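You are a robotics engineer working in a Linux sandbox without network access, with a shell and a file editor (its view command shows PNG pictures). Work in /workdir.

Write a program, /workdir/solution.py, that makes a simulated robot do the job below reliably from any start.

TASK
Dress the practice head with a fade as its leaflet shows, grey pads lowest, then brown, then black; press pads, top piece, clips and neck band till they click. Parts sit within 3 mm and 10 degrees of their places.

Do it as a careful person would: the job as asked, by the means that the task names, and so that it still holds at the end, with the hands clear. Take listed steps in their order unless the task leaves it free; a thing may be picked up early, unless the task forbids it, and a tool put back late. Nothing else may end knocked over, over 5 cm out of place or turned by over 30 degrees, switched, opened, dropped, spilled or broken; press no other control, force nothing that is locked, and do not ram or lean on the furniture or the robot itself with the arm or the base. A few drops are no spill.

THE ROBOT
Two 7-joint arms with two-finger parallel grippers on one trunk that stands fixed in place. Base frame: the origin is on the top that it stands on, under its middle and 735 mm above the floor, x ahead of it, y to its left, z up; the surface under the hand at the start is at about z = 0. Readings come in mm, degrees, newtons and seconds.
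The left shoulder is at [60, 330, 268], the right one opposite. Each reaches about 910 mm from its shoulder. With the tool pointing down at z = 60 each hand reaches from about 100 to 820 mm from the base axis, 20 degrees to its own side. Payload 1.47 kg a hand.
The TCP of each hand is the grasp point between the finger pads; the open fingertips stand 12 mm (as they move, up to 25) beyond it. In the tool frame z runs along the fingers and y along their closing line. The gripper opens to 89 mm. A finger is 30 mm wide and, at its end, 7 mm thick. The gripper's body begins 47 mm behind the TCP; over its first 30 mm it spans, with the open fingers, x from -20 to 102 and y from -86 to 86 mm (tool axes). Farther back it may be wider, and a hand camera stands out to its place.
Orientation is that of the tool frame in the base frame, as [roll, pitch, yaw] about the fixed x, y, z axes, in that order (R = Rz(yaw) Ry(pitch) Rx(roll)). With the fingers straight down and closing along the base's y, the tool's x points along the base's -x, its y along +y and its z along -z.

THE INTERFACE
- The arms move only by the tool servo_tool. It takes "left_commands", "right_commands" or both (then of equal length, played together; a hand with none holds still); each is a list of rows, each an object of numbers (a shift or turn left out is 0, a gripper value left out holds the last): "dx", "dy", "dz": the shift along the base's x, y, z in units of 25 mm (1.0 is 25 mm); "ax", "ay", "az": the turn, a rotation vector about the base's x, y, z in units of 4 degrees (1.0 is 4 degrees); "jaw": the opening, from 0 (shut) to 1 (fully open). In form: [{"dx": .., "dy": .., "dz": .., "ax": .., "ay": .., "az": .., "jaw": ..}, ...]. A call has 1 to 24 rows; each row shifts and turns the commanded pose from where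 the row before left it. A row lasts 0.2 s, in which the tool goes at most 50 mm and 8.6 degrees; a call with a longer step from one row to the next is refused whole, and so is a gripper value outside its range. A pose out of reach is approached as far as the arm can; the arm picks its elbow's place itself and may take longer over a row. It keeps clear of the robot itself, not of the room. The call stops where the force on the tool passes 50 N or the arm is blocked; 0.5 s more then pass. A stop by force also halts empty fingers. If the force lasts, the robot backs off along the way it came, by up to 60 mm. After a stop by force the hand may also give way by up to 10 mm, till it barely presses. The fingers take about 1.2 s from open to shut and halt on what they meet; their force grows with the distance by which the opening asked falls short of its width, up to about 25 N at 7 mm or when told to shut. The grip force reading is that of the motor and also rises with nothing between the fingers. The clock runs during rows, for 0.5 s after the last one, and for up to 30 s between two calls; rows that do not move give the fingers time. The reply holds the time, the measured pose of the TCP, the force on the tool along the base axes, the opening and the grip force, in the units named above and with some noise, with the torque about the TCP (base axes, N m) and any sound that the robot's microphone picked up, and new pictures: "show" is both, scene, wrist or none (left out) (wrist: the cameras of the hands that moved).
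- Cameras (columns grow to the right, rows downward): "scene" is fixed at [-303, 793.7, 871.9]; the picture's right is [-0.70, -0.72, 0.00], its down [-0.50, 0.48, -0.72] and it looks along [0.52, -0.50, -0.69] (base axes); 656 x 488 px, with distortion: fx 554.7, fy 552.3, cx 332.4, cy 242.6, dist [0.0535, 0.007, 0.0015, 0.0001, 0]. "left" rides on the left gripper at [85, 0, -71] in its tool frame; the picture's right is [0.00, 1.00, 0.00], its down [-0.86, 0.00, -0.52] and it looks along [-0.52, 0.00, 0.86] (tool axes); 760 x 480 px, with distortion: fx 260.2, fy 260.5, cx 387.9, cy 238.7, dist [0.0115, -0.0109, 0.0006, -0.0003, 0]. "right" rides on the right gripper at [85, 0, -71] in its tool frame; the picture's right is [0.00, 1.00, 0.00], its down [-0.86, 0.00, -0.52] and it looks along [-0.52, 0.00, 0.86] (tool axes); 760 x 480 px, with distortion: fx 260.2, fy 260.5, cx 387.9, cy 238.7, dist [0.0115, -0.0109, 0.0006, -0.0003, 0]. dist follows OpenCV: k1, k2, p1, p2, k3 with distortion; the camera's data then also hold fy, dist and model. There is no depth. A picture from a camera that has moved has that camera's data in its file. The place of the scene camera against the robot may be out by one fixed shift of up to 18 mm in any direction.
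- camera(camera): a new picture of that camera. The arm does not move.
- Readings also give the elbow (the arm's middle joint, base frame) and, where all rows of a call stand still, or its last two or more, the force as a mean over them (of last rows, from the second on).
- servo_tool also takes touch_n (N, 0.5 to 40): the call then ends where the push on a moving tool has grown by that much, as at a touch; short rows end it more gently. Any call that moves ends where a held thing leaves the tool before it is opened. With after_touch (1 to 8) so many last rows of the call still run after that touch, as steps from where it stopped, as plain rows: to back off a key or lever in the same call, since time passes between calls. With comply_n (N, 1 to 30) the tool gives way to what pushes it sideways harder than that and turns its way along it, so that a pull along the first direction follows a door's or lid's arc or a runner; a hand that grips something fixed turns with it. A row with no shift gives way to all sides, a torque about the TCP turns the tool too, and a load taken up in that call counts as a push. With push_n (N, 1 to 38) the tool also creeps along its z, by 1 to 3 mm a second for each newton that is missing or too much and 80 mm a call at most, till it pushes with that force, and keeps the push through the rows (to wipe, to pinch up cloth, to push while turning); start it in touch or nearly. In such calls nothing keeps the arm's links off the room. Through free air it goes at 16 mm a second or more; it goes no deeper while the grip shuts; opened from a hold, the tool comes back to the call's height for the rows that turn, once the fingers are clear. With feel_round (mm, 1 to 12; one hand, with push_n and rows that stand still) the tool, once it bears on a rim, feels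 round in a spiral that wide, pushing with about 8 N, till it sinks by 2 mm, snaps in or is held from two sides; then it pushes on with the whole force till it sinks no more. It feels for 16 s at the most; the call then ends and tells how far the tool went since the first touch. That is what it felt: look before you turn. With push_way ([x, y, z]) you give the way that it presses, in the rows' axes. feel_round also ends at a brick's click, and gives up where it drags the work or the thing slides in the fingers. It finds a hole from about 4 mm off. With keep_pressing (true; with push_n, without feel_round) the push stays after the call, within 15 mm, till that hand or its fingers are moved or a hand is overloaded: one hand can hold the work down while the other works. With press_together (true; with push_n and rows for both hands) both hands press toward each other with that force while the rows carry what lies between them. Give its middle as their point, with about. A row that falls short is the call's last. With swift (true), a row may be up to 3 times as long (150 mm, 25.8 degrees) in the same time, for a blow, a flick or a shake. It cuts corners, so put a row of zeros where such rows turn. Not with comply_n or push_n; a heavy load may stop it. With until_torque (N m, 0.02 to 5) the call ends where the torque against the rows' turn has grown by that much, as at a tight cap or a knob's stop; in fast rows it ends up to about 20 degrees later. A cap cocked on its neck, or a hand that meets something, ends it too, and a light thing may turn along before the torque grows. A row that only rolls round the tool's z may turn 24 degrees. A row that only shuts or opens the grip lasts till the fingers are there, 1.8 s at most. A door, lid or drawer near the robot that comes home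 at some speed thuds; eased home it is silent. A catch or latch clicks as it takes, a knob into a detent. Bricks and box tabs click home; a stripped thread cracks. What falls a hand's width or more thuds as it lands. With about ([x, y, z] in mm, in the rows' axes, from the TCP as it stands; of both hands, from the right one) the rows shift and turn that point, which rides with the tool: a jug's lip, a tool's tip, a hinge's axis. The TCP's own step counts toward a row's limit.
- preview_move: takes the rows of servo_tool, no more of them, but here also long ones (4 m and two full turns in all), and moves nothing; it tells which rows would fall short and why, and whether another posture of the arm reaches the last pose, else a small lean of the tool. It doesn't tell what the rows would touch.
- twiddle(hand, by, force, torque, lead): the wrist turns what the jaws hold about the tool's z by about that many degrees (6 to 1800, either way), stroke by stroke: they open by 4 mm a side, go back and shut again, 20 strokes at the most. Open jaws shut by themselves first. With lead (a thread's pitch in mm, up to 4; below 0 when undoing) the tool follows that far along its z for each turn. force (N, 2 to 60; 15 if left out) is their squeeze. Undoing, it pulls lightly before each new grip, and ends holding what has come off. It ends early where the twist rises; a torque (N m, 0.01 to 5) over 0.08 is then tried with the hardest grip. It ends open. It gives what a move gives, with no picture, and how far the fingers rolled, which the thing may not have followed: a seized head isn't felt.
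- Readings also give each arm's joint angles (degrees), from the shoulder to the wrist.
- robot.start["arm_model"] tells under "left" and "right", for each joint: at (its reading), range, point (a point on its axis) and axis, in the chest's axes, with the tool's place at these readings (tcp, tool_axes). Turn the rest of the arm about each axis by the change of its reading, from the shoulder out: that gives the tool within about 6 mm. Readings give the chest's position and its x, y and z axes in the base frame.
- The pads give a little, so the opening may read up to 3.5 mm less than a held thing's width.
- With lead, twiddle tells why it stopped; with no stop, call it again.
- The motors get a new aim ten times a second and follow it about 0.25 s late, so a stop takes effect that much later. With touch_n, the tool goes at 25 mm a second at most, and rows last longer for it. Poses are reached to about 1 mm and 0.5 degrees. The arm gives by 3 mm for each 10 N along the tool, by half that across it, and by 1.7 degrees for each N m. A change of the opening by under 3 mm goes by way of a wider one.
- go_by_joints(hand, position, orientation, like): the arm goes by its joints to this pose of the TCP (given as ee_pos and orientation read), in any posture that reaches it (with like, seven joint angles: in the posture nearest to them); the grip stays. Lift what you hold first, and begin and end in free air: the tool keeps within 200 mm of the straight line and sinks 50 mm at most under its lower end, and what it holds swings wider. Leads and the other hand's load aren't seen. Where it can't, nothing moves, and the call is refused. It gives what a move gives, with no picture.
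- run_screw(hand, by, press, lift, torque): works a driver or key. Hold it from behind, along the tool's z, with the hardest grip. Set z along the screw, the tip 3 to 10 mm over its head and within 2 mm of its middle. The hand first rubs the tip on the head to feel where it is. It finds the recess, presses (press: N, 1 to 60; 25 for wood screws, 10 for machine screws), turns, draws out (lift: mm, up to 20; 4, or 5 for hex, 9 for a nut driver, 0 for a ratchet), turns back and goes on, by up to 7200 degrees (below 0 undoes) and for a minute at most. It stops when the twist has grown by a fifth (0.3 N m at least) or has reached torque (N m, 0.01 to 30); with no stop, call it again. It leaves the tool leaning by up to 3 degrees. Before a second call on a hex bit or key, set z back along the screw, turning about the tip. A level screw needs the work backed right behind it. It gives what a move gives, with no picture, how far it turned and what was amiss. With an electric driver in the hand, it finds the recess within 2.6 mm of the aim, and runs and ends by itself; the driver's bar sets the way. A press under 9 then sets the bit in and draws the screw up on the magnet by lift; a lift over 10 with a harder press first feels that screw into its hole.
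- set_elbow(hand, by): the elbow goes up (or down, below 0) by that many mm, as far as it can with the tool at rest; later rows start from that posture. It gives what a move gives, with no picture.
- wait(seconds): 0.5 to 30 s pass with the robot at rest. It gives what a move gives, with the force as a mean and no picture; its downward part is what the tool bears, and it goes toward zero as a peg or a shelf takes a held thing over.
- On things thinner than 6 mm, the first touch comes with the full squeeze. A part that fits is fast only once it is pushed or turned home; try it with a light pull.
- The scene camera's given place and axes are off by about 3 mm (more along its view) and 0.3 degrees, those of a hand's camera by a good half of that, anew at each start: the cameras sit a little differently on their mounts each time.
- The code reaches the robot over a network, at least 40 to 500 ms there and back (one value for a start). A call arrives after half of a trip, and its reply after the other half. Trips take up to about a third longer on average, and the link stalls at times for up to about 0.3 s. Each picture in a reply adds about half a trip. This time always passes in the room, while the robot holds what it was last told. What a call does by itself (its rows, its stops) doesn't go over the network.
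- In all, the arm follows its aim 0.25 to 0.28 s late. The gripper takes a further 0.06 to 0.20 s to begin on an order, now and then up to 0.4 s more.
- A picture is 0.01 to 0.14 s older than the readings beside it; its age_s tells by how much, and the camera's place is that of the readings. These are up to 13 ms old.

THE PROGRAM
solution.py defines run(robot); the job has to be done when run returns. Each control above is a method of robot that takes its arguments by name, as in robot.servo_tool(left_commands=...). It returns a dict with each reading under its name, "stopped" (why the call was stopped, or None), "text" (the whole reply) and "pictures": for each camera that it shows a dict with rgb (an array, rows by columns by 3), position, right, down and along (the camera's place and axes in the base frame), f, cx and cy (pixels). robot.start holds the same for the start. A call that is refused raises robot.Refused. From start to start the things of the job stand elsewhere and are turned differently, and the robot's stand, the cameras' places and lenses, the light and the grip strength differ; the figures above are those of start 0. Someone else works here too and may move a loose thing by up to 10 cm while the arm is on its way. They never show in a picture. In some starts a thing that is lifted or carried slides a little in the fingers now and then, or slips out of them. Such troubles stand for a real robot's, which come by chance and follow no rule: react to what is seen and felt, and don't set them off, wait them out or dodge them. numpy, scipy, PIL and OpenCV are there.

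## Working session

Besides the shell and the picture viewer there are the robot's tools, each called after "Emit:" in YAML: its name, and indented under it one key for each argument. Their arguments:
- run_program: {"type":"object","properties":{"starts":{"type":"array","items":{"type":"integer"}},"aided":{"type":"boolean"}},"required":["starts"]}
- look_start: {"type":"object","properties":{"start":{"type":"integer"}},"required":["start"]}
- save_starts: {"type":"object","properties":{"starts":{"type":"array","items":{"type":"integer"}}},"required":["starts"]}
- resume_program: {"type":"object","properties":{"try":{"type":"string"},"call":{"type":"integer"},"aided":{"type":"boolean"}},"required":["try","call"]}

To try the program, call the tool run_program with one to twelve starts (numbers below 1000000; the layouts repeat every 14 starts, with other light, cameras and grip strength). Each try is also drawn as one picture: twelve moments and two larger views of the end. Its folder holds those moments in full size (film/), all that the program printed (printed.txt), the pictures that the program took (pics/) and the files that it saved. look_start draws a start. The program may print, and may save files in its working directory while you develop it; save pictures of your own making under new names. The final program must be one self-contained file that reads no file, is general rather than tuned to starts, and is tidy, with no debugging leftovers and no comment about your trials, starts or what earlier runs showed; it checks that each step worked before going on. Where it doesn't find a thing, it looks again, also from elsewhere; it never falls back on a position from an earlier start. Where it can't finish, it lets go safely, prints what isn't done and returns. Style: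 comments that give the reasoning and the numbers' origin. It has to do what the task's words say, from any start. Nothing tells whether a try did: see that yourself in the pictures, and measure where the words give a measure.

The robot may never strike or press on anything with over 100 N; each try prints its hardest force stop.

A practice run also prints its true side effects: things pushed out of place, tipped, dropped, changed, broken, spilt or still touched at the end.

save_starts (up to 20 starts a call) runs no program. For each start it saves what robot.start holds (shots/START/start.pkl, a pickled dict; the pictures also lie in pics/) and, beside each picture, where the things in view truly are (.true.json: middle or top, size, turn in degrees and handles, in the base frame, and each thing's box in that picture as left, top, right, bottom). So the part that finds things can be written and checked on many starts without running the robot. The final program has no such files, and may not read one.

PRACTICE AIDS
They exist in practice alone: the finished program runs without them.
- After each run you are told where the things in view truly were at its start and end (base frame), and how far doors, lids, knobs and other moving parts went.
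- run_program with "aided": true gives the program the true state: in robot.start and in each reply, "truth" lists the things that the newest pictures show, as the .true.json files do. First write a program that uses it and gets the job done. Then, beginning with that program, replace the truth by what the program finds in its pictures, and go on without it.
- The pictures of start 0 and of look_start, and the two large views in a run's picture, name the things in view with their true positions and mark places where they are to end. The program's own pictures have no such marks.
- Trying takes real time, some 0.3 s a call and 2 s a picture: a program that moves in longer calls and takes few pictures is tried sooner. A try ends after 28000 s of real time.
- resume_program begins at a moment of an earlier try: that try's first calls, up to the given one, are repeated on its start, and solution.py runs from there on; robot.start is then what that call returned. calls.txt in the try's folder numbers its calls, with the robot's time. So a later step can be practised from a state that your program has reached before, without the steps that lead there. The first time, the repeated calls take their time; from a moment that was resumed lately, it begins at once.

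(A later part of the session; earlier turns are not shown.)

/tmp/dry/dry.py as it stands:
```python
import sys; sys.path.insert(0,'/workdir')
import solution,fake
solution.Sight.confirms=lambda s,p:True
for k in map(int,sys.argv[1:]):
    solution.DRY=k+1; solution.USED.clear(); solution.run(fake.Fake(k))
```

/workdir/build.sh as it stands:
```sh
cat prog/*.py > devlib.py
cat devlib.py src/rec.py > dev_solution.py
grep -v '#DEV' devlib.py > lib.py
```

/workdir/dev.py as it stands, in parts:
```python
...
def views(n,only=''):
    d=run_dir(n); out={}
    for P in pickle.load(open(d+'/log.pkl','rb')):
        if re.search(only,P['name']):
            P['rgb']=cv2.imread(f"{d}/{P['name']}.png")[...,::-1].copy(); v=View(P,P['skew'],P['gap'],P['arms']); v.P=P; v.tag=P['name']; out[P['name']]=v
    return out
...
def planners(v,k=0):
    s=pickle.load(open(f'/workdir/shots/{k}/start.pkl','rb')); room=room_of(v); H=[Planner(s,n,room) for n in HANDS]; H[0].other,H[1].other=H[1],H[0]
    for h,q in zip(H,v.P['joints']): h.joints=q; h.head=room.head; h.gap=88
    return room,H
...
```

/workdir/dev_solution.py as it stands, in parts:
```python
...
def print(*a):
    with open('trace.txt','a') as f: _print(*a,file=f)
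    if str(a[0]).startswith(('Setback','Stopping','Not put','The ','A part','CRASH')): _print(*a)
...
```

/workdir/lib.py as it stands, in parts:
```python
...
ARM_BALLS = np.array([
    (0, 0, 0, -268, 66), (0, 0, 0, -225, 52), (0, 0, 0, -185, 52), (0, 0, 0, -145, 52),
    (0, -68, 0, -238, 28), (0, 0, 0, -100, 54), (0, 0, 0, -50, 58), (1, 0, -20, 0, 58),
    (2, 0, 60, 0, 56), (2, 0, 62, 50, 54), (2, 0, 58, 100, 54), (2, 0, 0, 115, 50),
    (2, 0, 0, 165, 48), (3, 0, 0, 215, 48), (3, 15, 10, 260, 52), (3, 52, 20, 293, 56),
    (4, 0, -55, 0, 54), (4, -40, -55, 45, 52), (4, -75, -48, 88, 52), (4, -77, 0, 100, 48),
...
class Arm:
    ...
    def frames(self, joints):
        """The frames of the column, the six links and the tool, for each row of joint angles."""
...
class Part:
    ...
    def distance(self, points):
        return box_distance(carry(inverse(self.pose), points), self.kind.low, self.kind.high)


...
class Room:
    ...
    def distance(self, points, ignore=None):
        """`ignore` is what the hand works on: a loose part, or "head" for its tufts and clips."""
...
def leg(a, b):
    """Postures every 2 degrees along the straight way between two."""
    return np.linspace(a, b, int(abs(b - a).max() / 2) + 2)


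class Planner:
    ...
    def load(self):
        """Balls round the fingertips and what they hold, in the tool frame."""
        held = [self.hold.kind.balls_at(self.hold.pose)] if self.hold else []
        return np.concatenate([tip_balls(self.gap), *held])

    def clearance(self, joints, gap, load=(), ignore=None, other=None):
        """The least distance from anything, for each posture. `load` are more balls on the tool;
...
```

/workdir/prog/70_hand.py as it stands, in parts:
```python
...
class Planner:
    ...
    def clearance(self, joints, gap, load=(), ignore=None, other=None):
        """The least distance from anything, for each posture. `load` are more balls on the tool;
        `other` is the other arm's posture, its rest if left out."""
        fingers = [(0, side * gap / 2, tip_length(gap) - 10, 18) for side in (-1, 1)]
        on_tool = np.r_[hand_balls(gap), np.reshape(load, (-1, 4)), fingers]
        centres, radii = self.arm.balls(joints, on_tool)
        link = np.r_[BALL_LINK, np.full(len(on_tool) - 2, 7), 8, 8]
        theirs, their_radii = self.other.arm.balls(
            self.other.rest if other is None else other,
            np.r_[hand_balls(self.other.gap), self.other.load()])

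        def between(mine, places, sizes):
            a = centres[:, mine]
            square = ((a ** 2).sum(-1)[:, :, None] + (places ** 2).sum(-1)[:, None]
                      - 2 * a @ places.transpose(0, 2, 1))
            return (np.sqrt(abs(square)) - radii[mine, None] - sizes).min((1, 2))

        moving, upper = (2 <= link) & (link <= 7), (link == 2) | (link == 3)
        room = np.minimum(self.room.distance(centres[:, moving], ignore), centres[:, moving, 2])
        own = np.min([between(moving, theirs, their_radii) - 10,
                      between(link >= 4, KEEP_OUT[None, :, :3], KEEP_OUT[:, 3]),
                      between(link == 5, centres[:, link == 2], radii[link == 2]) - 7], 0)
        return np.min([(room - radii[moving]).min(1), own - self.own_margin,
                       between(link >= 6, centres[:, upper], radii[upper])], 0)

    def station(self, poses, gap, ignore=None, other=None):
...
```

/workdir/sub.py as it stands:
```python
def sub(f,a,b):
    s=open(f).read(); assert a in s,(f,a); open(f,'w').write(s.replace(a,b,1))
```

```bash
cd /workdir && cat dry.py && cat tr.sh && cat src/rec.py && sh tr.sh 021_start0 | head -70
```

```text
"""kinematic dry run: python dry.py slipprob shuffle k..."""
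import sys,os,pickle,time,numpy as np
sys.path.insert(0,'/workdir'); os.makedirs('/tmp/dry/%d'%os.getpid(),exist_ok=True); os.chdir('/tmp/dry/%d'%os.getpid())
import dev_solution as S, fake, dev
from dev_solution import shift,turn,carry,inverse,norm,Part,KINDS,OVERTURNED,apart
H=pickle.load(open('/workdir/heads.pkl','rb')); LF=pickle.load(open('/workdir/leaflets.pkl','rb'))
class W: pass
def free(p):
    r=S.Room(); r.head,r.leaflet=W.head,W.leaf; c=p.pieces.reshape(-1,3)[::5]
    return r.fixed_distance(c).min()>3 and r.inside(c).min()>10 and all(q.distance(c).min()>3 for q in W.parts) and (norm(abs(c[:,:2])-[60,330],axis=1)>75).all()
class F(fake.Fake):
    def camera(s,camera):
        T=s.arm[camera].frames(s.q[camera])[0,7]@S.MOUNT; P=dict(s.start['pictures'][camera]); P.update(position=T[:3,3],right=T[:3,0],down=T[:3,1],along=T[:3,2]); W.pics+=1
        return {'pictures':{camera:P}}
    def servo_tool(s,**kw):
        try: r=super().servo_tool(**kw); r['text']=''
        except AssertionError: r=s.reply('out of reach'); W.log.append('OUT OF REACH')
        return r
    def go_by_joints(s,hand,**kw):
        r=super().go_by_joints(hand,**kw); h=W.job.hands[hand=='right']
        if h.hold and W.rng.random()<W.slip:
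            K=[k for k in [*KINDS.values(),*OVERTURNED] if k.name==h.hold.kind.name]; k=K[W.rng.integers(len(K))]; a=W.rng.random(); at=a*h.pose[:3,3]+(1-a)*np.array(kw['position'])
            for i in range(999):
                p=Part(k,k.lying_at(at+W.rng.normal(0,30+3*i,3),W.rng.uniform(0,360)))
                if free(p) and norm(p.place[:2]-W.head[:2,3])>100: break
            W.parts.append(p); r['text']=r['stopped']='the held thing left the tool'; s.gap[hand]=0; W.log.append('drop %s %s'%(S.kname(k),carry(inverse(W.head),p.place)[:2].round()))
        return r
class Sight:
    def __init__(s,view,room): s.view=view; s.open=S.table_in(view,room)
    def vis(s,p):
        m=s.view.shadow(p.pieces)>0; u=s.view.project(p.place); return m.sum()>60 and (m&s.open).sum()>.75*m.sum() and 15<u[0]<745 and 15<u[1]<465
    def shows(s,p): return not s.vis(p) or any(norm(q.place-p.place)<15 for q in W.parts)
    def confirms(s,p,w): W.parts=[q for q in W.parts if norm(q.place-p.place)>1]; return True
    def parts(s):
        out=[]
        for q in W.parts:
            if s.vis(q): p=Part(q.kind,q.pose,1.2-norm(q.place-s.view.place)/2000); p.overlap=p.fit=p.lead=.8; out.append(p)
        return out
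S.Sight=Sight; S.spot_head=lambda v:W.head if len(v)>2 or W.k%14 not in(1,9) else None; S.spot_leaflet=lambda v,h:W.leaf; S.measure_head=lambda v,h:(h,np.eye(4),.9)
S.Hold.update=lambda s,v:None; S.dev_error=lambda *a:''; S.st=lambda *a:0
def keep(s,hand,view,reply): view.tag=''; W.job=s.job; return view
S.Recorder.keep=keep
_c=S.Hand.close_on
def close_on(s,g): W.robot.width=g.width; return _c(s,g)
S.Hand.close_on=close_on
_p=S.put_down
def put_down(h,p,j): _p(h,p,j); W.parts.append(Part(p.kind,p.pose)); W.relay+=1
S.put_down=put_down
def push_to(h,goal,n,l):
    h.move((goal,3))
    if not h.hold or h.hold.kind.name not in('brown','black'): h.room.listen({'text':'heard: snap'})
    return 6
S.push_to=push_to
S._print=lambda *a,file=None: print(*a,file=file) if file else W.log.append(' '.join(map(str,a)))
for k in map(int,sys.argv[3:]):
    W.k=k; W.rng=np.random.default_rng(k); W.slip=float(sys.argv[1]); W.head=shift(*H[k%14][0][:2,3]); W.leaf=LF[k%14]; W.log=[]; W.pics=W.relay=0
    T=[dev.truth_part(t) for t in H[k%14][1] if t['name'] in dev.NAMES]; W.parts=[Part(KINDS[p.kind.name],p.pose) for p in T]
    if int(sys.argv[2]): W.parts=[]
    for kind in sorted([s.kind for s in S.STEPS],key=lambda k:k.name!='top'):
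        while sum(p.kind is kind for p in W.parts)<sum(s.kind is kind for s in S.STEPS):
            j=W.rng.integers(14); c=[t['centre'] for t in H[j][1] if dev.NAMES.get(t['name'])==kind.name]
            if not c: continue
            at=c[W.rng.integers(len(c))]+(W.head[:3,3]-H[j][0][:3,3])+W.rng.normal(0,30,3); p=Part(kind,kind.lying_at(at,W.rng.uniform(0,360)))
            if free(p) and all(norm(q.place-p.place)>68 for q in W.parts) and norm(at[:2]-W.head[:2,3])>108 and at[0]>20: W.parts.append(p)
    W.robot=F(k%14); t=time.time(); open('trace.txt','w'); S.run(W.robot); os.system('cp trace.txt /tmp/dry/t%d.txt'%k)
    pickle.dump((W.head,W.leaf,[(S.kname(p.kind),p.pose) for p in W.parts]),open('/tmp/dry/w%d.pkl'%k,'wb'))
    L=[x for i,x in enumerate(W.log) if x not in W.log[:i] and 'slipped' not in x and not x.startswith('Not put')]
    print(k,'cpu %.0f calls %d pics %d relays %d'%(time.time()-t,W.robot.n,W.pics,W.relay),' | '.join(L)[-700:],flush=True)
for d in "$@"; do echo "== $d"; grep -v "^    push\|^  seen\| direct \|release\|aside\|felt a touch\|touch.*row's line" runs/$d/trace.txt | cut -c1-190; done


import pickle,sys,time
np.set_printoptions(precision=1,suppress=True,linewidth=200)
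NAMES={'stubble pad':'grey','short hair pad':'brown','long hair pad':'black','top hair piece':'top','orange claw clip':'orange','pink claw clip':'pink','neck band':'band'}
CENTRE={'grey':(0,-1.9,2.4),'brown':(0,0,4.6),'black':(0,1.9,7),'top':(0,17.4,4.6),'orange':(0,0,1.7),'pink':(0,0,1.7),'band':(0,0,-23.6)}
_print=print
def print(*a):
    with open('trace.txt','a') as f: _print(*a,file=f)
    if str(a[0]).startswith(('Setback','Stopping','Not put','The ','A part','CRASH')): _print(*a)
def kname(k): return k.name+{1:'',0:'/side',-1:'/over'}[round(k.turned[2,2])]
def dev_error(view,p):
    T=[t for t in (view.truth or []) if NAMES.get(t['name'])==p.kind.name]
    if not T: return ''
    c=carry(p.pose@p.kind.turned,CENTRE[p.kind.name]); t=min(T,key=lambda t:norm(t['centre']-c))
    return 'ERR %s %.0f'%(((c-t['centre'])@p.pose[:3,:3])[:2],wrap(heading(p.pose)-t['yaw']))
def st(h,seat,tag):
    if not h.hold: return
    e=six_of(inverse(seat)@h.pose@h.hold.pose)
    print(f'    {tag} p={e[:3]} F={h.force@seat[:3,:3]} gap={h.gap}')
REC=[]
class Recorder:
    def __init__(s,robot): s.robot=robot; s.start=robot.start; s.Refused=robot.Refused; s.log=[]; s.n=0; s.goes=[]; s.meets=[]; REC.append(s)
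    def __getattr__(s,name):
        def call(**kw):
            if name=='go_by_joints':
                h=s.job.hands[kw['hand']=='right']; G=dict(hand=h.name,a=h.joints,b=np.array(kw['like'])*h.arm.sign,other=h.other.joints,gap=h.gap,hold=h.hold and h.hold.kind.name,got=None,n=s.n+1); s.goes.append(G)
            try:
                r=getattr(s.robot,name)(**kw); s.n+=1
                if name=='go_by_joints': G.update(got=np.array(r[h.name+'_joint angles'])*h.arm.sign,dt=r['time']-h.time)
                if name=='servo_tool' and 'would meet' in r['text']:
                    h=s.job.hands['right_commands' in kw]; s.meets.append(dict(hand=h.name,q=np.array(r[h.name+'_joint angles'])*h.arm.sign,other=h.other.joints,gap=r[h.name+'_finger_gap'],why=r['text'].split('would meet')[1][:18]))
            except s.Refused as e: s.n+=1; print('    REFUSED',s.n,name,str(e)[:300],np.round(kw.get('like',0)),np.round(kw.get('position',0))); raise
            ex=' | '.join(x[:200] for x in r.get('text','').split('\n') if x and not x.startswith(('left_','right_','chest','time','left joints','right joints','head pan')) and 'changed by as much as was asked' not in x and x!='heard: snap')
            if ex and (name!='camera' or 'heard' in ex): print('    #',s.n,name,ex[:400])
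            return r
        return call
    def keep(s,hand,view,reply):
        P=dict(reply['pictures'][hand.name]); f=sys._getframe(2); names=[]
        while f and len(names)<3: names.append(f.f_code.co_name); f=f.f_back
        tag='%03d_%s'%(s.n,names[2] if names[1]=='look_at' else names[1] if s.n else hand.name); room=hand.room
        P.update(name=tag,hand=hand.name,truth=reply.get('truth'),gap=hand.gap,skew=hand.skew,head=room.head,own_head=hand.head,leaflet=room.leaflet,arms=view.arms,parts=[(kname(p.kind),p.pose) for p in room.parts],step=len(s.job.done),fallen=dict(room.fallen),hold=hand.hold and (kname(hand.hold.kind),hand.hold.first,hand.hold.pose,hand.hold.view.tag),joints=[h.joints for h in s.job.hands])
        cv2.imwrite(tag+'.png',P.pop('rgb')[...,::-1]); s.log.append(P); pickle.dump(s.log,open('log.pkl','wb')); view.truth=reply.get('truth'); view.tag=tag
        return view
_run=run
def run(robot):
    try: _run(robot)
    except Exception:
        import traceback; print('CRASH',traceback.format_exc()[-1200:])
    pickle.dump((REC[-1].goes,REC[-1].meets),open('goes.pkl','wb'))
== 021_start0
left 4 [374.2 144.7  -0.5  -0.    0.   -0. ] [ 0.1 -0.6  1.6  0.1 -0.1 -0. ] 0.96
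right 3 [375.6 144.7  -0.5  -0.    0.    0. ] [-0.8  0.7 -1.8  0.1  0.   0. ] 0.89
head [375.6 144.7  -0.5  -0.    0.    0. ] leaflet [ 503.6 -133.3    0.     0.     0.     0. ] parts 13
The test drops the grey pad at [293. 623. 107.] tilt 12
  lost at [293.3 623.1 106.6] 0.0 t 86.6
Setback: the grey pad slipped out of the fingers.
    REFUSED 50 go_by_joints it found no way there; nothing moved [  61.  -47. -127.  164. -145.  -51.  158.] [256. 245. 215.]
    REFUSED 51 go_by_joints it found no way there; nothing moved [  26.  -36.  -77.  158. -110.  -19.  115.] [425. 419. 221.]
    REFUSED 54 go_by_joints it found no way there; nothing moved [  61.  -47. -127.  164. -145.  -51.  158.] [256. 245. 215.]
    REFUSED 56 go_by_joints it found no way there; nothing moved [  61.  -47. -127.  164. -145.  -51.  158.] [256. 245. 215.]
    REFUSED 57 go_by_joints it found no way there; nothing moved [  61.  -47. -127.  164. -145.  -51.  158.] [256. 245. 215.]
The test drops the grey pad at [ 452. -210.  131.] tilt 2
  lost at [ 452.4 -209.8  130.9] 0.0 t 171.0
Setback: the grey pad slipped out of the fingers.
grey/over right RELAY w 43 lean 0 cost 0 merit -8 [ 445.7 -235.8    7.9] t 175.2 call 94
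grey/over right RELAY w 43 lean 0 cost 0 merit -0 [ 442.7 -229.7    7.9] t 179.3 call 97
Setback: the hands can't meet to turn the grey pad over.
grey/over left RELAY w 43 lean 0 cost 0 merit -9 [260.  -60.    7.9] t 210.9 call 113
grey/over left RELAY w 43 lean 0 cost 0 merit -0 [259.7 -60.    7.9] t 226.3 call 121
Setback: the hands can't meet to turn the grey pad over.
grey/over left RELAY w 43 lean 0 cost 0 merit -8 [ 240.  -100.     7.9] t 257.9 call 135
grey/over left RELAY w 43 lean 0 cost 0 merit -0 [240.2 -99.5   7.9] t 264.6 call 138
Setback: the hands can't meet to turn the grey pad over.
grey/over left RELAY w 43 lean 0 cost 0 merit -8 [240.  -80.    7.9] t 293.8 call 152
grey/over left RELAY w 43 lean 0 cost 0 merit -0 [239.8 -80.6   7.9] t 297.1 call 155
Setback: the hands can't meet to turn the grey pad over.
grey/over left RELAY w 43 lean 0 cost 0 merit -8 [240.  -80.    7.9] t 331.2 call 169
grey/over left RELAY w 58 lean 0 cost 0 merit -0 [239.  -81.    7.9] t 335.4 call 172
Setback: the hands can't meet to turn the grey pad over.
grey/over left RELAY w 43 lean 0 cost 0 merit -8 [240.  -80.    7.9] t 369.2 call 186
grey/over left RELAY w 58 lean 0 cost 0 merit -0 [240.2 -81.1   7.9] t 372.1 call 189
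Setback: the hands can't meet to turn the grey pad over.
Stopping: dev.
Not put on: grey pad, grey pad, brown pad, brown pad, brown pad, black pad, black pad, black pad, top piece, orange clip, pink clip, neck band.
```

```bash
cd /workdir && grep -l "meeting" runs/*/*.txt; ls src; ls runs | tr '\n' ' '; cat fake.py | head -60; cat dev.py
```

```text
runs/013_start0/trace.txt
runs/014_start0/trace.txt
runs/014_start2/trace.txt
runs/016_start6/trace.txt
a0.py
a1.py
a2.py
base0.py
drop.py
e1.py
e2.py
e3.py
e4.py
e5.py
kin0.py
rec.py
selfc.py
x0.py
002_start0 003_start0 004_start0 005_start0 006_start0 007_start0 008_start0 009_start0 010_start0 011_start0 011_start1 011_start2 011_start3 012_start4 012_start6 013_start0 014_start0 014_start2 015_start1 015_start11 015_start3 016_start15 016_start4 016_start5 016_start6 016_start7 016_start8 017_start2 018_start10 018_start12 018_start13 018_start4 018_start8 018_start9 019_start2 020_start10 020_start12 021_start0 021_start3 021_start6 """kinematic stand-in robot for dry runs"""
import pickle,numpy as np,json,glob
from scipy.spatial.transform import Rotation as Rot
import lib
class Fake:
    class Refused(Exception): pass
    def __init__(s,k):
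        s.start=pickle.load(open(f'/workdir/shots/{k}/start.pkl','rb')); s.truth=pickle.load(open('/workdir/heads.pkl','rb'))[k][1]; s.start['truth']=s.truth
        s.arm={h:lib.Arm(s.start,h) for h in lib.HANDS}; s.q={h:np.array(s.start[h+'_joint angles'])*s.arm[h].sign for h in lib.HANDS}; s.gap={h:88 for h in lib.HANDS}; s.t=0; s.n=0
    def reply(s,text=''):
        r={'stopped':None,'text':text,'time':s.t}; s.n+=1
        for h in lib.HANDS:
            T=s.arm[h].frames(s.q[h])[0,7]
            r.update({h+'_ee_pos':T[:3,3].tolist(),h+'_orientation':Rot.from_matrix(T[:3,:3]).as_euler('xyz',degrees=True).tolist(),h+'_joint angles':(s.q[h]*s.arm[h].sign).tolist(),h+'_ft_force':[0,0,0],h+'_finger_gap':s.gap[h]})
        return r
    def go_by_joints(s,hand,position,orientation,like):
        q=np.array(like)*s.arm[hand].sign; s.t+=1.2+abs(q-s.q[hand]).max()/55; s.q[hand]=q; return s.reply()
    def servo_tool(s,left_commands=None,right_commands=None,**kw):
        h='left' if left_commands else 'right'; rows=left_commands or right_commands; T=s.arm[h].frames(s.q[h])[0,7]
        assert len(rows)<=24
        for r in rows:
            T=T.copy(); T[:3,3]+=[25*r.get(k,0) for k in('dx','dy','dz')]; T[:3,:3]=Rot.from_rotvec([4*r.get(k,0) for k in('ax','ay','az')],degrees=True).as_matrix()@T[:3,:3]
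            q=s.arm[h].follow(s.q[h],[T,T])[0,-1]; assert np.isfinite(q).all(); s.q[h]=q; s.t+=.2
            if 'jaw' in r: s.gap[h]=max(r['jaw']*89,s.width if r['jaw']==0 else 0)
        s.t+=.6; return s.reply('heard: snap' if 'touch_n' in kw else '')
    width=30
    def wait(s,seconds): return s.reply()
    def camera(s,camera): return {'pictures':{camera:s.start['pictures'][camera]},'truth':s.truth}
from devlib import *
import pickle,time,geo
from scipy.optimize import least_squares
np.set_printoptions(precision=2,suppress=True,linewidth=200)
def outline_ix(view,W,spacing=2.):
    """outline with linear weights on flattened corners"""
    # trick: recover (piece,a,b,share) by tagging
    flat=view.project(W); origin,far=flat.min((0,1))-3,flat.max((0,1))+3; zoom=4.
    mask=np.zeros(np.ceil((far-origin)*zoom).astype(int)[::-1],np.uint8); edges=[]
    for index,corners in enumerate(flat):
        hull=cv2.convexHull(corners.astype(np.float32),returnPoints=False).ravel()
        cv2.fillConvexPoly(mask,np.round((corners[hull]-origin)*zoom).astype(np.int32),1)
        edges.append(np.c_[np.full(len(hull),index),hull,np.roll(hull,-1)])
    piece,a,b=np.concatenate(edges).T; way=flat[piece,b]-flat[piece,a]; ends=np.cumsum(norm(way,axis=1)); marks=np.arange(spacing/2,ends[-1],spacing); edge=np.searchsorted(ends,marks)
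    piece,a,b,way=piece[edge],a[edge],b[edge],way[edge]; length=norm(way,axis=1,keepdims=True); share=1-(ends[edge]-marks)[:,None]/length; normals=way[:,::-1]*[1,-1]/length
    beyond=np.round((flat[piece,a]+share*way-origin)*zoom+1.8*normals).astype(int); free=mask[beyond[:,1],beyond[:,0]]==0
    piece,a,b,share=piece[free],a[free],b[free],share[free]
    return (lambda W:W[piece,a]*(1-share)+W[piece,b]*share),normals[free]
def shapefit(V,model,x,find,spread,Ls=(7,5,4,3,3,3)):
    """model(x,i)->world pieces for view i"""
    x=np.array(x,float); x0=x.copy()
    for L in Ls:
        O=[]
        for i,v in enumerate(V):
            W=model(x,i); g,n=outline_ix(v,W); uv=v.project(g(W)); t=find(v,uv,n,L); ok=np.isfinite(t)&(sample(v.own_hand(),uv[None],1)[0]==0); O.append((i,v,g,ok,uv+n*t[:,None],n))
        res=lambda d:np.concatenate([((v.project(g(model(x0+d,i)))-q)*n).sum(1)[ok] for i,v,g,ok,q,n in O])
        x=x0+adjust(res,x-x0,np.array(spread,float),L/6)
    print(x,'med',np.median(abs(res(x-x0))).round(2)); return x,O
def crop(v,pts,extra=None,sz=420,gamma=.6,margin=20,text=None):
    c=(pts.min(0)+pts.max(0))/2; S=sz/(np.ptp(pts,axis=0).max()+margin)
    M=np.array([[S,0,sz/2-c[0]*S],[0,S,sz/2-c[1]*S]]); im=cv2.warpAffine(v.rgb[...,::-1].copy(),M,(sz,sz),flags=cv2.INTER_CUBIC); im=(255*(im.clip(0,255)/255)**gamma).astype(np.uint8)
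    for u in pts: cv2.circle(im,tuple(np.round(M@[*u,1]).astype(int).tolist()),1 if sz>250 else 0,(0,0,255),-1)
    if extra is not None:
        for u in extra: cv2.circle(im,tuple(np.round(M@[*u,1]).astype(int).tolist()),0,(0,255,0),-1)
    if text: cv2.putText(im,text,(3,12),0,.4,(0,255,255),1)
    return im
def sheet(ims,cols=4,out='v/a.jpg'):
    ims=list(ims)
    while len(ims)%cols: ims.append(ims[0]*0)
    cv2.imwrite(out,np.vstack([np.hstack(ims[i:i+cols]) for i in range(0,len(ims),cols)]))
def cells(G): return np.array([G[i:i+2,j:j+2].reshape(8,3) for i in range(G.shape[0]-1) for j in range(G.shape[1]-1)])
NAMES={'stubble pad':'grey','short hair pad':'brown','long hair pad':'black','top hair piece':'top','orange claw clip':'orange','pink claw clip':'pink','neck band':'band'}
def truth_part(t):
    k=KINDS[NAMES[t['name']]]; p=turn('z',t['yaw'])@k.lying; c=carry(p,(k.low+k.high)/2)
    return Part(k,shift(t['centre'][0]-c[0],t['centre'][1]-c[1])@p)
def mkview(P,skew=None):
    v=View(P,P['skew'] if skew is None else skew,P['gap']); v.P=P; return v
CENTRE={'grey':(0,-1.9,2.4),'brown':(0,0,4.6),'black':(0,1.9,7),'top':(0,17.4,4.6),'orange':(0,0,1.7),'pink':(0,0,1.7),'band':(0,0,-23.6)}
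def truth_part(t):
    k=KINDS[NAMES[t['name']]]; p=turn('z',t['yaw'])@k.lying; c=carry(p,CENTRE[k.name])
    return Part(k,shift(t['centre'][0]-c[0],t['centre'][1]-c[1])@p)
def arms_of(s,gap=88):
    out=[]
    for h in HANDS:
        a=Arm(s,h); c,r=a.balls(np.array(s[h+'_joint angles'])*a.sign,hand_balls(gap)); out.append(np.c_[c[0],r])
    return out
def err(p,truth):
    T=[truth_part(t) for t in truth if NAMES.get(t['name'])==p.kind.name]
    if not T: return np.full(3,999.)
    t=min(T,key=lambda t:norm(t.pose[:3,3]-p.pose[:3,3])); e=carry(inverse(t.pose),p.pose[:3,3]); a=wrap(heading(p.pose)-heading(t.pose))
    if p.kind.symmetric: a=wrap(2*a)/2
    return np.r_[e[:2],a]
import glob
def run_dir(n): return glob.glob('/workdir/runs/%03d_start%s'%(int(str(n).split('.')[0]),(str(n)+'.*').split('.')[1]))[0]
def views(n,only=''):
    d=run_dir(n); out={}
    for P in pickle.load(open(d+'/log.pkl','rb')):
        if re.search(only,P['name']):
            P['rgb']=cv2.imread(f"{d}/{P['name']}.png")[...,::-1].copy(); v=View(P,P['skew'],P['gap'],P['arms']); v.P=P; v.tag=P['name']; out[P['name']]=v
    return out
def room_of(v):
    r=Room(); r.head,r.leaflet=v.P['head'],v.P['leaflet']; r.parts=[Part(ALL[n],p) for n,p in v.P['parts']]; r.fallen=v.P.get('fallen',{}); return r
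def drawn(u,kind,pose,sz=250,text=None,margin=20):
    return crop(u,u.project(carry(pose,outline(u,kind.pieces,pose,3)[0])),sz=sz,text=text or u.tag,margin=margin)
def planners(v,k=0):
    s=pickle.load(open(f'/workdir/shots/{k}/start.pkl','rb')); room=room_of(v); H=[Planner(s,n,room) for n in HANDS]; H[0].other,H[1].other=H[1],H[0]
    for h,q in zip(H,v.P['joints']): h.joints=q; h.head=room.head; h.gap=88
    return room,H
def tkind(t):
    n=NAMES[t['name']]; a=t.get('tilt',0)
    if a<30: return KINDS[n]
    K=[k for k in OVERTURNED if k.name==n and abs(np.degrees(np.arccos(k.turned[2,2]))-a)<25]
    return K[0] if K else None
def kname(k): return k.name+{1:'',0:'/side',-1:'/over'}[round(k.turned[2,2])] if k else 'odd'
def judge(p,truth):
    c=carry(p.pose@p.kind.turned,CENTRE[p.kind.name]); T=[t for t in truth if t['name'] in NAMES]
    if not T: return None,999,0
    t=min(T,key=lambda t:norm((t['centre']-c)[:2])); return tkind(t),norm((t['centre']-c)[:2]),t
ALL={kname(k):k for k in [*KINDS.values(),*OVERTURNED]}
```

```bash
cd /workdir && sh tr.sh 021_start3 021_start6 | grep -v REFUSED | head -90
```

```text
== 021_start3
right 4 [375.1  -4.9   0.7   0.    0.   -0.1] [ 0.3  1.2  0.5 -0.   0.   0. ] 0.96
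left 4 [374.2  -4.4   0.4  -0.    0.   -0.1] [-0.7  1.1 -0.3 -0.1  0.1  0.1] 0.95
head [374.2  -4.4   0.4  -0.    0.   -0.1] leaflet [ 494.2 -314.4    0.     0.     0.    -0.1] parts 13
The test drops the grey pad at [161.  74. 133.] tilt 28
  lost at [161.1  73.7 133.2] 0.0 t 146.5
Setback: the grey pad slipped out of the fingers.
Setback: the grey pad didn't show clearly where it was expected.
grey right RELAY w 58 lean -36 cost 22 merit -30 [ 413.6 -116.6    7.6] t 161.5 call 77
grey right RELAY w 58 lean -36 cost 22 merit -22 [ 413.3 -114.6    7.6] t 179.5 call 83
  gap 0.2 58
  short 2.0097183471152322e-14 gap 0.2
Setback: the fingers didn't get hold of the grey pad.
grey right RELAY w 58 lean 50 cost 30 merit -48 [ 413.3 -114.6    7.6] t 198.7 call 91
Setback: the grey pad didn't show clearly where it was expected.
grey right RELAY w 58 lean 60 cost 60 merit -98 [446.  -56.4   7.6] t 202.9 call 94
grey right RELAY w 58 lean 60 cost 60 merit -89 [445.9 -57.1   7.6] t 214.1 call 98
  gap 53.1 58
  slid [-0.7  2.5  2.7] 0.23 0.09 3.75 56 109_put_down
  slid [-0.7 -0.6 -0.3] 0.32 0.11 2.07 48 134_carry_to
    # 148 servo_tool heard: pop
   home -0.3
    # 179 go_by_joints stops so far: 1 | stopped (right hand): the arm was blocked (arm near the robot's body); the commanded pose is now the measured one
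Setback: the right arm stopped: stopped (right hand): the arm was blocked (arm near the robot's body); the commanded pose is now the measured one.
    # 181 go_by_joints stops so far: 1
    # 182 go_by_joints stops so far: 1
The test drops the grey pad at [161. 141. 116.] tilt 2
    # 183 servo_tool heard: thud | stops so far: 1
    # 184 servo_tool stops so far: 1
  lost at [161.  141.2 116.8] 0.0 t 379.5
Setback: the grey pad slipped out of the fingers.
    # 185 go_by_joints stops so far: 1
    # 186 go_by_joints stops so far: 1
    # 187 go_by_joints stops so far: 1
    # 188 go_by_joints stops so far: 1
    # 189 go_by_joints stops so far: 1
    # 190 go_by_joints stops so far: 1
    # 191 servo_tool stops so far: 1
Setback: the grey pad didn't show clearly where it was expected.
    # 193 go_by_joints stops so far: 1
    # 194 go_by_joints stops so far: 1
    # 195 go_by_joints stops so far: 1
    # 196 go_by_joints stops so far: 1
    # 197 go_by_joints stops so far: 1
    # 198 go_by_joints stops so far: 1
    # 199 servo_tool stops so far: 1
    # 201 servo_tool stops so far: 1
    # 202 go_by_joints stops so far: 1
    # 203 go_by_joints stops so far: 1
    # 204 go_by_joints stops so far: 1
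    # 205 servo_tool stops so far: 1
    # 207 servo_tool stops so far: 1
    # 208 servo_tool stops so far: 1
    # 210 servo_tool stops so far: 1
    # 212 go_by_joints stops so far: 1
    # 214 go_by_joints stops so far: 1
    # 215 go_by_joints stops so far: 1
    # 217 servo_tool stops so far: 1
    # 218 servo_tool stops so far: 1
    # 220 servo_tool stops so far: 1
    # 221 servo_tool stops so far: 1
    # 222 servo_tool stops so far: 1
    # 223 servo_tool stops so far: 1
    # 224 go_by_joints stops so far: 1
    # 225 go_by_joints stops so far: 1
    # 226 go_by_joints stops so far: 1
    # 227 go_by_joints stops so far: 1
    # 228 go_by_joints stops so far: 1
    # 229 go_by_joints stops so far: 1
    # 230 servo_tool stops so far: 1
    # 232 servo_tool stops so far: 1
    # 233 go_by_joints stops so far: 1
    # 234 servo_tool stops so far: 1
    # 236 servo_tool stops so far: 1
    # 237 servo_tool stops so far: 1
    # 239 servo_tool stops so far: 1
    # 240 go_by_joints stops so far: 1
    # 241 go_by_joints stops so far: 1
    # 242 go_by_joints stops so far: 1
    # 244 servo_tool stops so far: 1
    # 245 servo_tool stops so far: 1
    # 247 servo_tool stops so far: 1
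    # 248 servo_tool stops so far: 1
    # 249 servo_tool stops so far: 1
    # 250 servo_tool stops so far: 1
    # 251 servo_tool stops so far: 1
    # 252 servo_tool stops so far: 1
    # 253 servo_tool stops so far: 1
   home -0.1
    # 254 servo_tool stops so far: 1
```

```bash
cd /workdir && cat > tr.sh <<'E'
for d in "$@"; do echo "== $d"; grep -v "^    push\|^  seen\| direct \|release\|aside\|felt a touch\|touch.*row's line\|_[a-z]* stops so far: [0-9]*$\|^   home" runs/$d/trace.txt | cut -c1-170; done
E
python - <<'E'
from sub import sub
sub('src/rec.py',"and x!='heard: snap')","and x!='heard: snap' and not x.startswith('stops so far'))")
E
sh tr.sh 021_start3 021_start6 | grep -v REFUSED | tail -n +22| head -70; grep -h -A6 "meeting" runs/014*/trace.txt runs/016_start6/trace.txt | cut -c1-170 | head -50
```

```text
    # 179 go_by_joints stops so far: 1 | stopped (right hand): the arm was blocked (arm near the robot's body); the commanded pose is now the measured one
Setback: the right arm stopped: stopped (right hand): the arm was blocked (arm near the robot's body); the commanded pose is now the measured one.
The test drops the grey pad at [161. 141. 116.] tilt 2
    # 183 servo_tool heard: thud | stops so far: 1
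  lost at [161.  141.2 116.8] 0.0 t 379.5
Setback: the grey pad slipped out of the fingers.
Setback: the grey pad didn't show clearly where it was expected.
The test drops the black pad at [406.  97. 282.] tilt 34
    # 324 servo_tool heard: thud | stops so far: 1
  lost at [405.6  97.  282. ] 0.2 t 654.9
Setback: the black pad slipped out of the fingers.
The test drops the black pad at [443.  21. 322.] tilt 8
    # 368 servo_tool heard: thud | stops so far: 1
  lost at [443.5  21.7 321.3] 0.1 t 737.9
Setback: the black pad slipped out of the fingers.
black/over left RELAY w 48.5 lean 12 cost 19 merit -51 [584.9 150.1  10.7] t 768.6 call 381
black/over left RELAY w 48.5 lean 12 cost 19 merit -45 [583.4 149.9  10.7] t 774.2 call 384
Setback: the hands can't meet to turn the black pad over.
black/over right RELAY w 48.5 lean 0 cost 0 merit -10 [280.  220.   10.7] t 809.1 call 399
black/over right RELAY w 62 lean 0 cost 0 merit -2 [281.6 220.7  10.7] t 822.7 call 407
  confirm [0.67, 0.05, 0.51, 3.5] 411_pick_up
Setback: the hands can't meet to turn the black pad over.
black/over right RELAY w 62 lean 0 cost 0 merit -10 [280.  220.   10.7] t 854.8 call 421
black/over right RELAY w 48.5 lean 0 cost 0 merit -2 [281.6 221.3  10.7] t 863.1 call 425
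Setback: the hands can't meet to turn the black pad over.
black/over right RELAY w 48.5 lean 0 cost 0 merit -10 [280.  220.   10.7] t 901.5 call 440
black/over right RELAY w 48.5 lean 0 cost 0 merit -2 [279.1 221.6  10.7] t 909.6 call 444
Setback: the hands can't meet to turn the black pad over.
black/over right RELAY w 48.5 lean 0 cost 0 merit -10 [280.  220.   10.7] t 942.6 call 459
black/over right RELAY w 48.5 lean 0 cost 0 merit -2 [282.  220.6  10.7] t 945.8 call 462
  confirm [0.72, 0.05, 0.59, 1.67] 466_pick_up
Setback: the hands can't meet to turn the black pad over.
black/over right RELAY w 48.5 lean 0 cost 0 merit -10 [280.  220.   10.7] t 975.8 call 476
black/over right RELAY w 48.5 lean 0 cost 0 merit -2 [278.1 221.6  10.7] t 980.8 call 480
    # 489 servo_tool stops so far: 1 | stopped in row 6 (right hand): the held thing left the tool; the commanded pose is now the measured one
  lost at [278.1 222.2 115.5] 0.0 t 999.3
Setback: the black pad slipped out of the fingers.
Stopping: dev.
Not put on: black pad, black pad, top piece, orange clip, pink clip, neck band.
== 021_start6
left 4 [374.1  44.6  -0.7  -0.   -0.   -0.1] [ 0.3  1.3 -1.9 -0.1  0.2  0.1] 0.97
right 4 [375.5  44.8   0.7  -0.    0.    0. ] [-0.6 -0.6 -1.   0.1  0.   0. ] 0.97
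head [375.5  44.8   0.7  -0.    0.    0. ] leaflet [ 499.5 -253.2    0.     0.     0.     2. ] parts 13
  slid [ 0.2 -2.2 -0.4] 0.29 0.17 2.66 46 041_carry_to
The test drops the grey pad at [432. -38. 375.] tilt 33
    # 67 servo_tool heard: thud
  lost at [433.2 -39.  373.5] 0.0 t 140.8
Setback: the grey pad slipped out of the fingers.
    # 84 go_by_joints stopped (left hand): the held thing left the tool; the commanded pose is now the measured one
  lost at [167.  457.  117.7] 0.2 t 170.2
Setback: the grey pad slipped out of the fingers.
grey/over left RELAY w 43 lean -12 cost 7 merit -17 [ 102.1 -187.9    7.9] t 236.6 call 124
Setback: the grey pad didn't show clearly where it was expected.
The test drops the grey pad at [ 359. -129.   93.] tilt 17
  lost at [ 359.2 -128.6   93. ] 0.0 t 279.0
Setback: the grey pad slipped out of the fingers.
The test drops the brown pad at [ 451. -126.  274.] tilt 11
    # 194 servo_tool heard: thud
  lost at [ 451.  -125.5  274.8] 0.3 t 369.5
Setback: the brown pad slipped out of the fingers.
The test drops the brown pad at [473.  93. 359.] tilt 18
    # 243 servo_tool heard: thud
  lost at [473.2  93.3 359. ] 0.0 t 455.4
Setback: the brown pad slipped out of the fingers.
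brown/over right RELAY w 63 lean -36 cost 22 merit -39 [358.3 -67.1   9.9] t 455.4 call 244
brown/over right RELAY w 63 lean -36 cost 22 merit -35 [371.5 -59.4   9.9] t 463.5 call 248
  confirm [0.12, 0.0, 0.41, 0.7] 252_pick_up
Setback: the brown pad is no longer where it was.
brown/over right RELAY w 63 lean -36 cost 22 merit -43 [371.5 -59.4   9.9] t 472.3 call 254
Setback: the brown pad didn't show clearly where it was expected.
  meeting 0 13 (array([-29.1, -16.2,   4.2, 130.6, -64.7,  56.4,  24.5]), array([ 17.8, -44.1, -11.9, 142.3,  51.5,  63. ,  -8.7]))
  slid [ 0.  -0.1  0.  -0.5 -0.1 -0. ] 0.48 043_turn_over
  taken 19.7 13 (np.float64(1.6524258675117869), np.float64(0.49903416863654326)) [-0.9  1.9  2.7] [-0.5  0.7  0.4]
  aside -0.0 [ 549.9  330.1   18.     3.1   -7.5 -134.8]
  slid [-0.1  0.4  1.   2.4  0.3 -0. ] 0.35 053_put_down
  seen [ 451.3 -234.5    7.6] -28 ov 0.84 fit 0.83 lead 0.23 moved 3 1 ERR [ 0.5 -0.5] -0
  meeting -1 58 (array([-119.6,   12.7,  137.8,  139.8,   96.3,   70.3,  -27.8]), array([  85.8,  -34.8,  -66.9,  142.1, -100.8,  127.2,  114.9]))
POSTURE [ 82.2 -29.9 -64.9 141.5 -97.7 122.5 115.7] [  85.8  -34.8  -66.9  142.1 -100.8  127.2  114.9]
  taken 57.9 58 (np.float64(1.257048285340698), np.float64(0.3259979260727669)) [ 0.   0.  -0.1] [ 0.6 -0.3  0.6]
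  aside -0.0 [238.8 -81.2  11.3   0.    0.  135. ]
  slid [-0.7  3.6 -3.9 -3.4  2.4  0.8] 0.17 099_put_down
  seen [333.1 420.8  10.3] -107 ov 0.84 fit 0.59 lead 0.17 moved 4 1 ERR [ 0.7 -1.6] -1
  meeting -1 62 (array([ -56.7,  -12. ,   38.8,  139.8,  -96.7,   71.2, -122.3]), array([-60.5, -16.4,  47.5, 141.6,  89.9, 108.4,  33.2]))
  slid [ 7.6  1.5 -1.5  2.2 -9.6 -0.2] 0.0 132_turn_over
  taken 62.8 62 (np.float64(1.080477623869079), np.float64(0.09699799841656759)) [-0.7  0.3  0.2] [-0.8 -0.4  0.2]
  aside -1.0 [ 401.2 -301.2   16.9    0.     0.    45. ]
  slid [ 0.1  0.1 -0.8 -3.6 -0.6 -0.9] 0.17 142_put_down
  seen [363.8 538.1   9.9] 26 ov 0.91 fit 0.62 lead 1.00 moved 1 1 ERR [-0.1  0.2] 1
  meeting -1 63 (array([  68.3,  -42.5,  -71. ,  142.7, -122. ,  115. ,    0.1]), array([ -46. ,  -13.3,   34.8,  141.6,   87.8,  104. , -101.7]))
POSTURE [  90.6  -29.4  -64.9  144.3 -100.5  101.9  -40.6] [  94.8  -34.4  -67.4  144.7 -103.1  106.9  -41.4]
POSTURE [  65.5  -37.1  -69.8  142.1 -118.3  110.4    2.3] [  68.3  -42.5  -71.   142.7 -122.   115.     0.1]
  slid [ 1.1 -0.5 -1.  -1.2 -1.  -1.3] 0.75 177_turn_over
  taken 62.9 63 (np.float64(2.4169493850070194), np.float64(0.3007568126500154)) [ 4.2 -1.6  0.1] [ 0.  -0.3 -0.8]
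  aside -0.0 [ 420.  -200.    14.8   -0.    -0.  -135. ]
  slid [-0.4 -0.2 -2.2 -2.9  1.5 -0.5] 0.04 188_put_down
--
  meeting 0 13 (array([ 116. ,   19.1, -144.5,  128.4,  -49.7,   70.5,  119.4]), array([-66.5,  31.8,  70.9, 112.7,  46.3, 100.6,  34.9]))
  slid [ 0.  -0.  -1.8  4.2  0.   0.2] 0.21 044_turn_over
  taken 19.6 13 (np.float64(1.469653298319677), np.float64(0.45895564580941356)) [1.  1.9 0.8] [-0.9 -0.4 -1.3]
  aside -1.0 [549.9 249.9  18.    6.1  -2.5 -45. ]
  slid [ 0.  -0.3  0.5 -1.4  0.   0.2] 0.54 055_put_down
  seen [ 411.2 -175.5    7.6] -101 ov 0.85 fit 0.80 lead 0.28 moved 3 0 ERR [0.4 0. ] 0
  meeting 0 58 (array([-120.5,   12.5,  138.6,  139.8,   96.4,   70.5,  -27.8]), array([  7.7, -11. ,   0.4, 141.8, -84.6,  96.1, -63.9]))
  taken 58.3 58 (np.float64(1.3601402631307258), np.float64(0.17885816108291697)) [-0.9  0.5  1.1] [ 1.   0.2 -0.2]
  aside -2.0 [ 300.  -198.3   11.3    0.     0.     0. ]
  slid [-0.5 -0.8  1.9 -3.4  1.1  2.1] 0.04 100_put_down
  seen [267.  335.   10.3] -83 ov 0.85 fit 0.45 lead 0.12 moved 2 1 ERR [-0.1 -0.8] -1
  meeting 0 62 (array([  40.8,  -16. ,  -51.9,  140.6, -106. ,   90.3,   99.4]), array([-108.6,   39.3,  111.7,  143.5,   64.7,   62.1,   -3.1]))
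  taken 61.3 62 (np.float64(1.5130813289258935), np.float64(0.31525780041384405)) [ 1.1 -0.4  3.1] [ 0.3  0.8 -0.1]
  aside -3.0 [ 298.8  301.2   16.9   -0.    -0.  -135. ]
  slid [-0.1 -1.1 -1.2  1.4 -0.4  0.6] 0.38 145_put_down
  seen [229.9 154.1   9.9] 97 ov 0.87 fit 0.66 lead 1.00 moved 2 5 ERR [0.1 0.1] 180
  meeting 0 63 (array([-44.5, -21.8,  54.3, 139.3, 103.9,  90.4, -19.5]), array([ 121.1,  -30.9, -104.2,  127.4,  -97.1,  136. ,  124.4]))
  slid [ 3.1  0.3 -2.   0.4 -1.   0.9] 0.3 175_turn_over
  taken 63.5 63 (np.float64(0.763405858189198), np.float64(0.2195247255163167)) [-1.2 -0.1 -0.3] [ 0.2 -0.3 -0.8]
  aside -4.0 [300.  300.   14.8   0.    0.    0. ]
  slid [ 0.1 -0.4 -0.2  4.  -0.9 -0.2] 0.17 189_put_down
left 4 [374.3  44.1  -0.2  -0.   -0.   -0.2] [ 0.7 -1.3  0.9 -0.   0.  -0. ] 0.77
CRASH Traceback (most recent call last):
--
```

```bash
cd /workdir && python - <<'E'
from sub import sub
sub('prog/70_hand.py','''        moving, upper = (2 <= link) & (link <= 7), (link == 2) | (link == 3)
        room = np.minimum(self.room.distance(centres[:, moving], ignore), centres[:, moving, 2])
        own = np.min([between(moving, theirs, their_radii) - 10,''','''        moving, upper = (2 <= link) & (link <= 7), (link == 2) | (link == 3)
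        room = np.minimum(self.room.distance(centres[:, moving], ignore), centres[:, moving, 2])
        wrist = len(ARM_BALLS)  # beyond it the arms may come close, to pass a part
        own = np.min([between(moving, theirs[:, :wrist], their_radii[:wrist]) - 10,''')
sub('prog/70_hand.py','''        return np.min([(room - radii[moving]).min(1), own - self.own_margin,
''','''        return np.min([(room - radii[moving]).min(1), own - self.own_margin,
                       between(moving, theirs[:, wrist:], their_radii[wrist:]),
''')
E
sh build.sh; export OMP_NUM_THREADS=1; (timeout 560 python dry.py 0.08 0 0 1 2 3 4 > /tmp/d1.txt 2>&1 & timeout 560 python dry.py 0.08 0 5 6 7 8 9 > /tmp/d2.txt 2>&1; wait); cat /tmp/d1.txt /tmp/d2.txt
```

```text
0 cpu 40 calls 400 pics 104 relays 2 drop grey [ 60. 393.] | drop grey [  68. -390.] | drop grey [ 22. 135.] | drop pink [136. -42.] | drop pink/over [213. -38.] | The head is dressed.
1 cpu 25 calls 350 pics 93 relays 4 drop black/over [-77. 205.] | The head is dressed.
2 cpu 34 calls 379 pics 96 relays 3 drop brown/over [-98. 184.] | drop band [-123.  124.] | The head is dressed.
3 cpu 17 calls 315 pics 81 relays 1 drop black [-49. -94.] | The head is dressed.
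4 cpu 38 calls 357 pics 89 relays 4 The head is dressed.
5 cpu 60 calls 428 pics 107 relays 4 drop grey [-164. -103.] | drop brown [-65. 122.] | drop brown/over [-87. 119.] | drop orange/side [ -48. -318.] | The head is dressed.
6 cpu 28 calls 333 pics 83 relays 1 drop brown/over [-250.   -1.] | The head is dressed.
7 cpu 15 calls 107 pics 34 relays 0 drop grey [123. -11.] | Setback: no hand can get at the grey pad. | Stopping: dev.
8 cpu 41 calls 423 pics 101 relays 5 drop black [90. 71.] | drop pink [  22. -138.] | The head is dressed.
9 cpu 89 calls 548 pics 130 relays 5 drop grey/over [ -9. 206.] | drop grey [ 125. -248.] | drop brown [-300.  230.] | drop brown/over [-223.   96.] | drop brown [ -94. -210.] | drop pink/over [150.  95.] | drop band/side [ -81. -158.] | The head is dressed.
```

```bash
cd /workdir && sed -n 170,184p runs/021_start3/calls.txt | cut -c1-250; cat > t_blk.py <<'E'
from dev import *
import sys
G,M=pickle.load(open('runs/021_start3/goes.pkl','rb'))
V=views('21.3'); v=[u for k,u in V.items() if int(k[:3])<=179][-1]; print(v.tag)
room,H=planners(v,3)
for g in G:
    if 176<=g['n']<=182:
        print(g['n'],g['hand'],g['a'],g['b'],g['got'],g.get('dt'),g['hold'],g['other'])
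        h=H[g['hand']=='right']; L=leg(g['a'],g['b']); print(h.clearance(L,g['gap'],(),other=g['other']).round())
        print('  at got',h.clearance(g['got'][None],g['gap'],(),other=g['other']), h.arm.frames(g['got'])[0,:,:3,3].round().tolist())
E
python t_blk.py; tail -12 runs/021_start3/printed.txt | cut -c1-200; ls runs/021_start3/film
```

```text
170 358.8 s servo_tool
171 360.7 s servo_tool
172 361.0 s camera
173 363.2 s servo_tool
174 366.8 s go_by_joints
175 369.0 s go_by_joints
176 374.0 s go_by_joints
177 376.3 s go_by_joints
178 377.5 s servo_tool
179 379.5 s servo_tool
180 382.5 s go_by_joints
181 385.0 s go_by_joints
182 388.3 s go_by_joints
183 390.0 s go_by_joints
184 392.9 s go_by_joints
176_pick_up
178 right [-11.5 -14.1  84.8 137.6  21.   46.6 -56.3] [ 19.91 -52.52  56.4  150.63 115.32  10.48  -5.29] [ 19.4 -53.   56.9 150.7 115.2  10.7  -4.7] 3.6000000000000227 grey [112.3 -20.2   2.1 115.2   0.7  85.1  -0.6]
[38. 40. 41. 43. 45. 47. 49. 51. 53. 55. 58. 60. 62. 64. 67. 67. 66. 65. 63. 62. 61. 59. 58. 57. 56. 55. 54. 53. 52. 51. 50. 50. 49. 49. 49. 48. 48. 48. 48. 49. 49. 49. 50. 51. 52. 53. 54. 55. 57.]
  at got [55.43] [[60.0, -330.0, 268.0], [60.0, -330.0, 268.0], [60.0, -330.0, 268.0], [60.0, -330.0, 268.0], [-159.0, -361.0, 467.0], [45.0, -80.0, 413.0], [45.0, -80.0, 413.0], [239.0, 76.0, 342.0]]
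179 right [ 19.4 -53.   56.9 150.7 115.2  10.7  -4.7] [ 39.3  -56.97  41.31 170.09 159.35  -8.15  12.53] [ 41.1 -52.5  42.  167.4 140.9  -8.9  23.7] 2.1999999999999886 grey [112.3 -20.2   2.1 115.2   0.7  85.1  -0.6]
[55. 59. 62. 60. 58. 56. 54. 52. 49. 47. 45. 43. 41. 39. 37. 35. 32. 30. 28. 24. 20. 16. 12.  7.]
  at got [25.69] [[60.0, -330.0, 268.0], [60.0, -330.0, 268.0], [60.0, -330.0, 268.0], [60.0, -330.0, 268.0], [-121.0, -441.0, 477.0], [54.0, -155.0, 373.0], [54.0, -155.0, 373.0], [262.0, -76.0, 240.0]]
180 right [ 41.1 -52.5  42.  167.4 140.9  -8.9  23.7] [121.72  15.22 -46.2  122.99  17.65  47.61 -24.85] None None grey [112.3 -20.2   2.1 115.2   0.7  85.1  -0.6]
[ 26.  29.  33.  37.  40.  44.  47.  51.  55.  58.  62.  66.  69.  73.  76.  80.  81.  82.  83.  84.  86.  88.  90.  93.  95.  98. 101. 105.  99.  93.  87.  82.  77.  72.  68.  65.  62.  59.  57.
  56.  55.  56.  57.  58.  57.  56.  56.  56.  57.  59.  61.  59.  58.  56.  54.  52.  51.  50.  50.  50.  50.  49.  48.]
The test drops the black pad at [406.  97. 282.] tilt 34
Setback: the black pad slipped out of the fingers.
The test drops the black pad at [443.  21. 322.] tilt 8
Setback: the black pad slipped out of the fingers.
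Setback: the hands can't meet to turn the black pad over.
Setback: the hands can't meet to turn the black pad over.
Setback: the hands can't meet to turn the black pad over.
Setback: the hands can't meet to turn the black pad over.
Setback: the hands can't meet to turn the black pad over.
Setback: the black pad slipped out of the fingers.
Stopping: dev.
Not put on: black pad, black pad, top piece, orange clip, pink clip, neck band.
00_0s.png
01_34s.png
02_86s.png
03_126s.png
04_179s.png
05_254s.png
06_317s.png
07_441s.png
08_607s.png
09_753s.png
10_892s.png
11_1007s.pngTraceback (most recent call last):
  File "/workdir/t_blk.py", line 10, in <module>
    print('  at got',h.clearance(g['got'][None],g['gap'],(),other=g['other']), h.arm.frames(g['got'])[0,:,:3,3].round().tolist())
                                 ~~~~~~~~^^^^^^
TypeError: 'NoneType' object is not subscriptable
```

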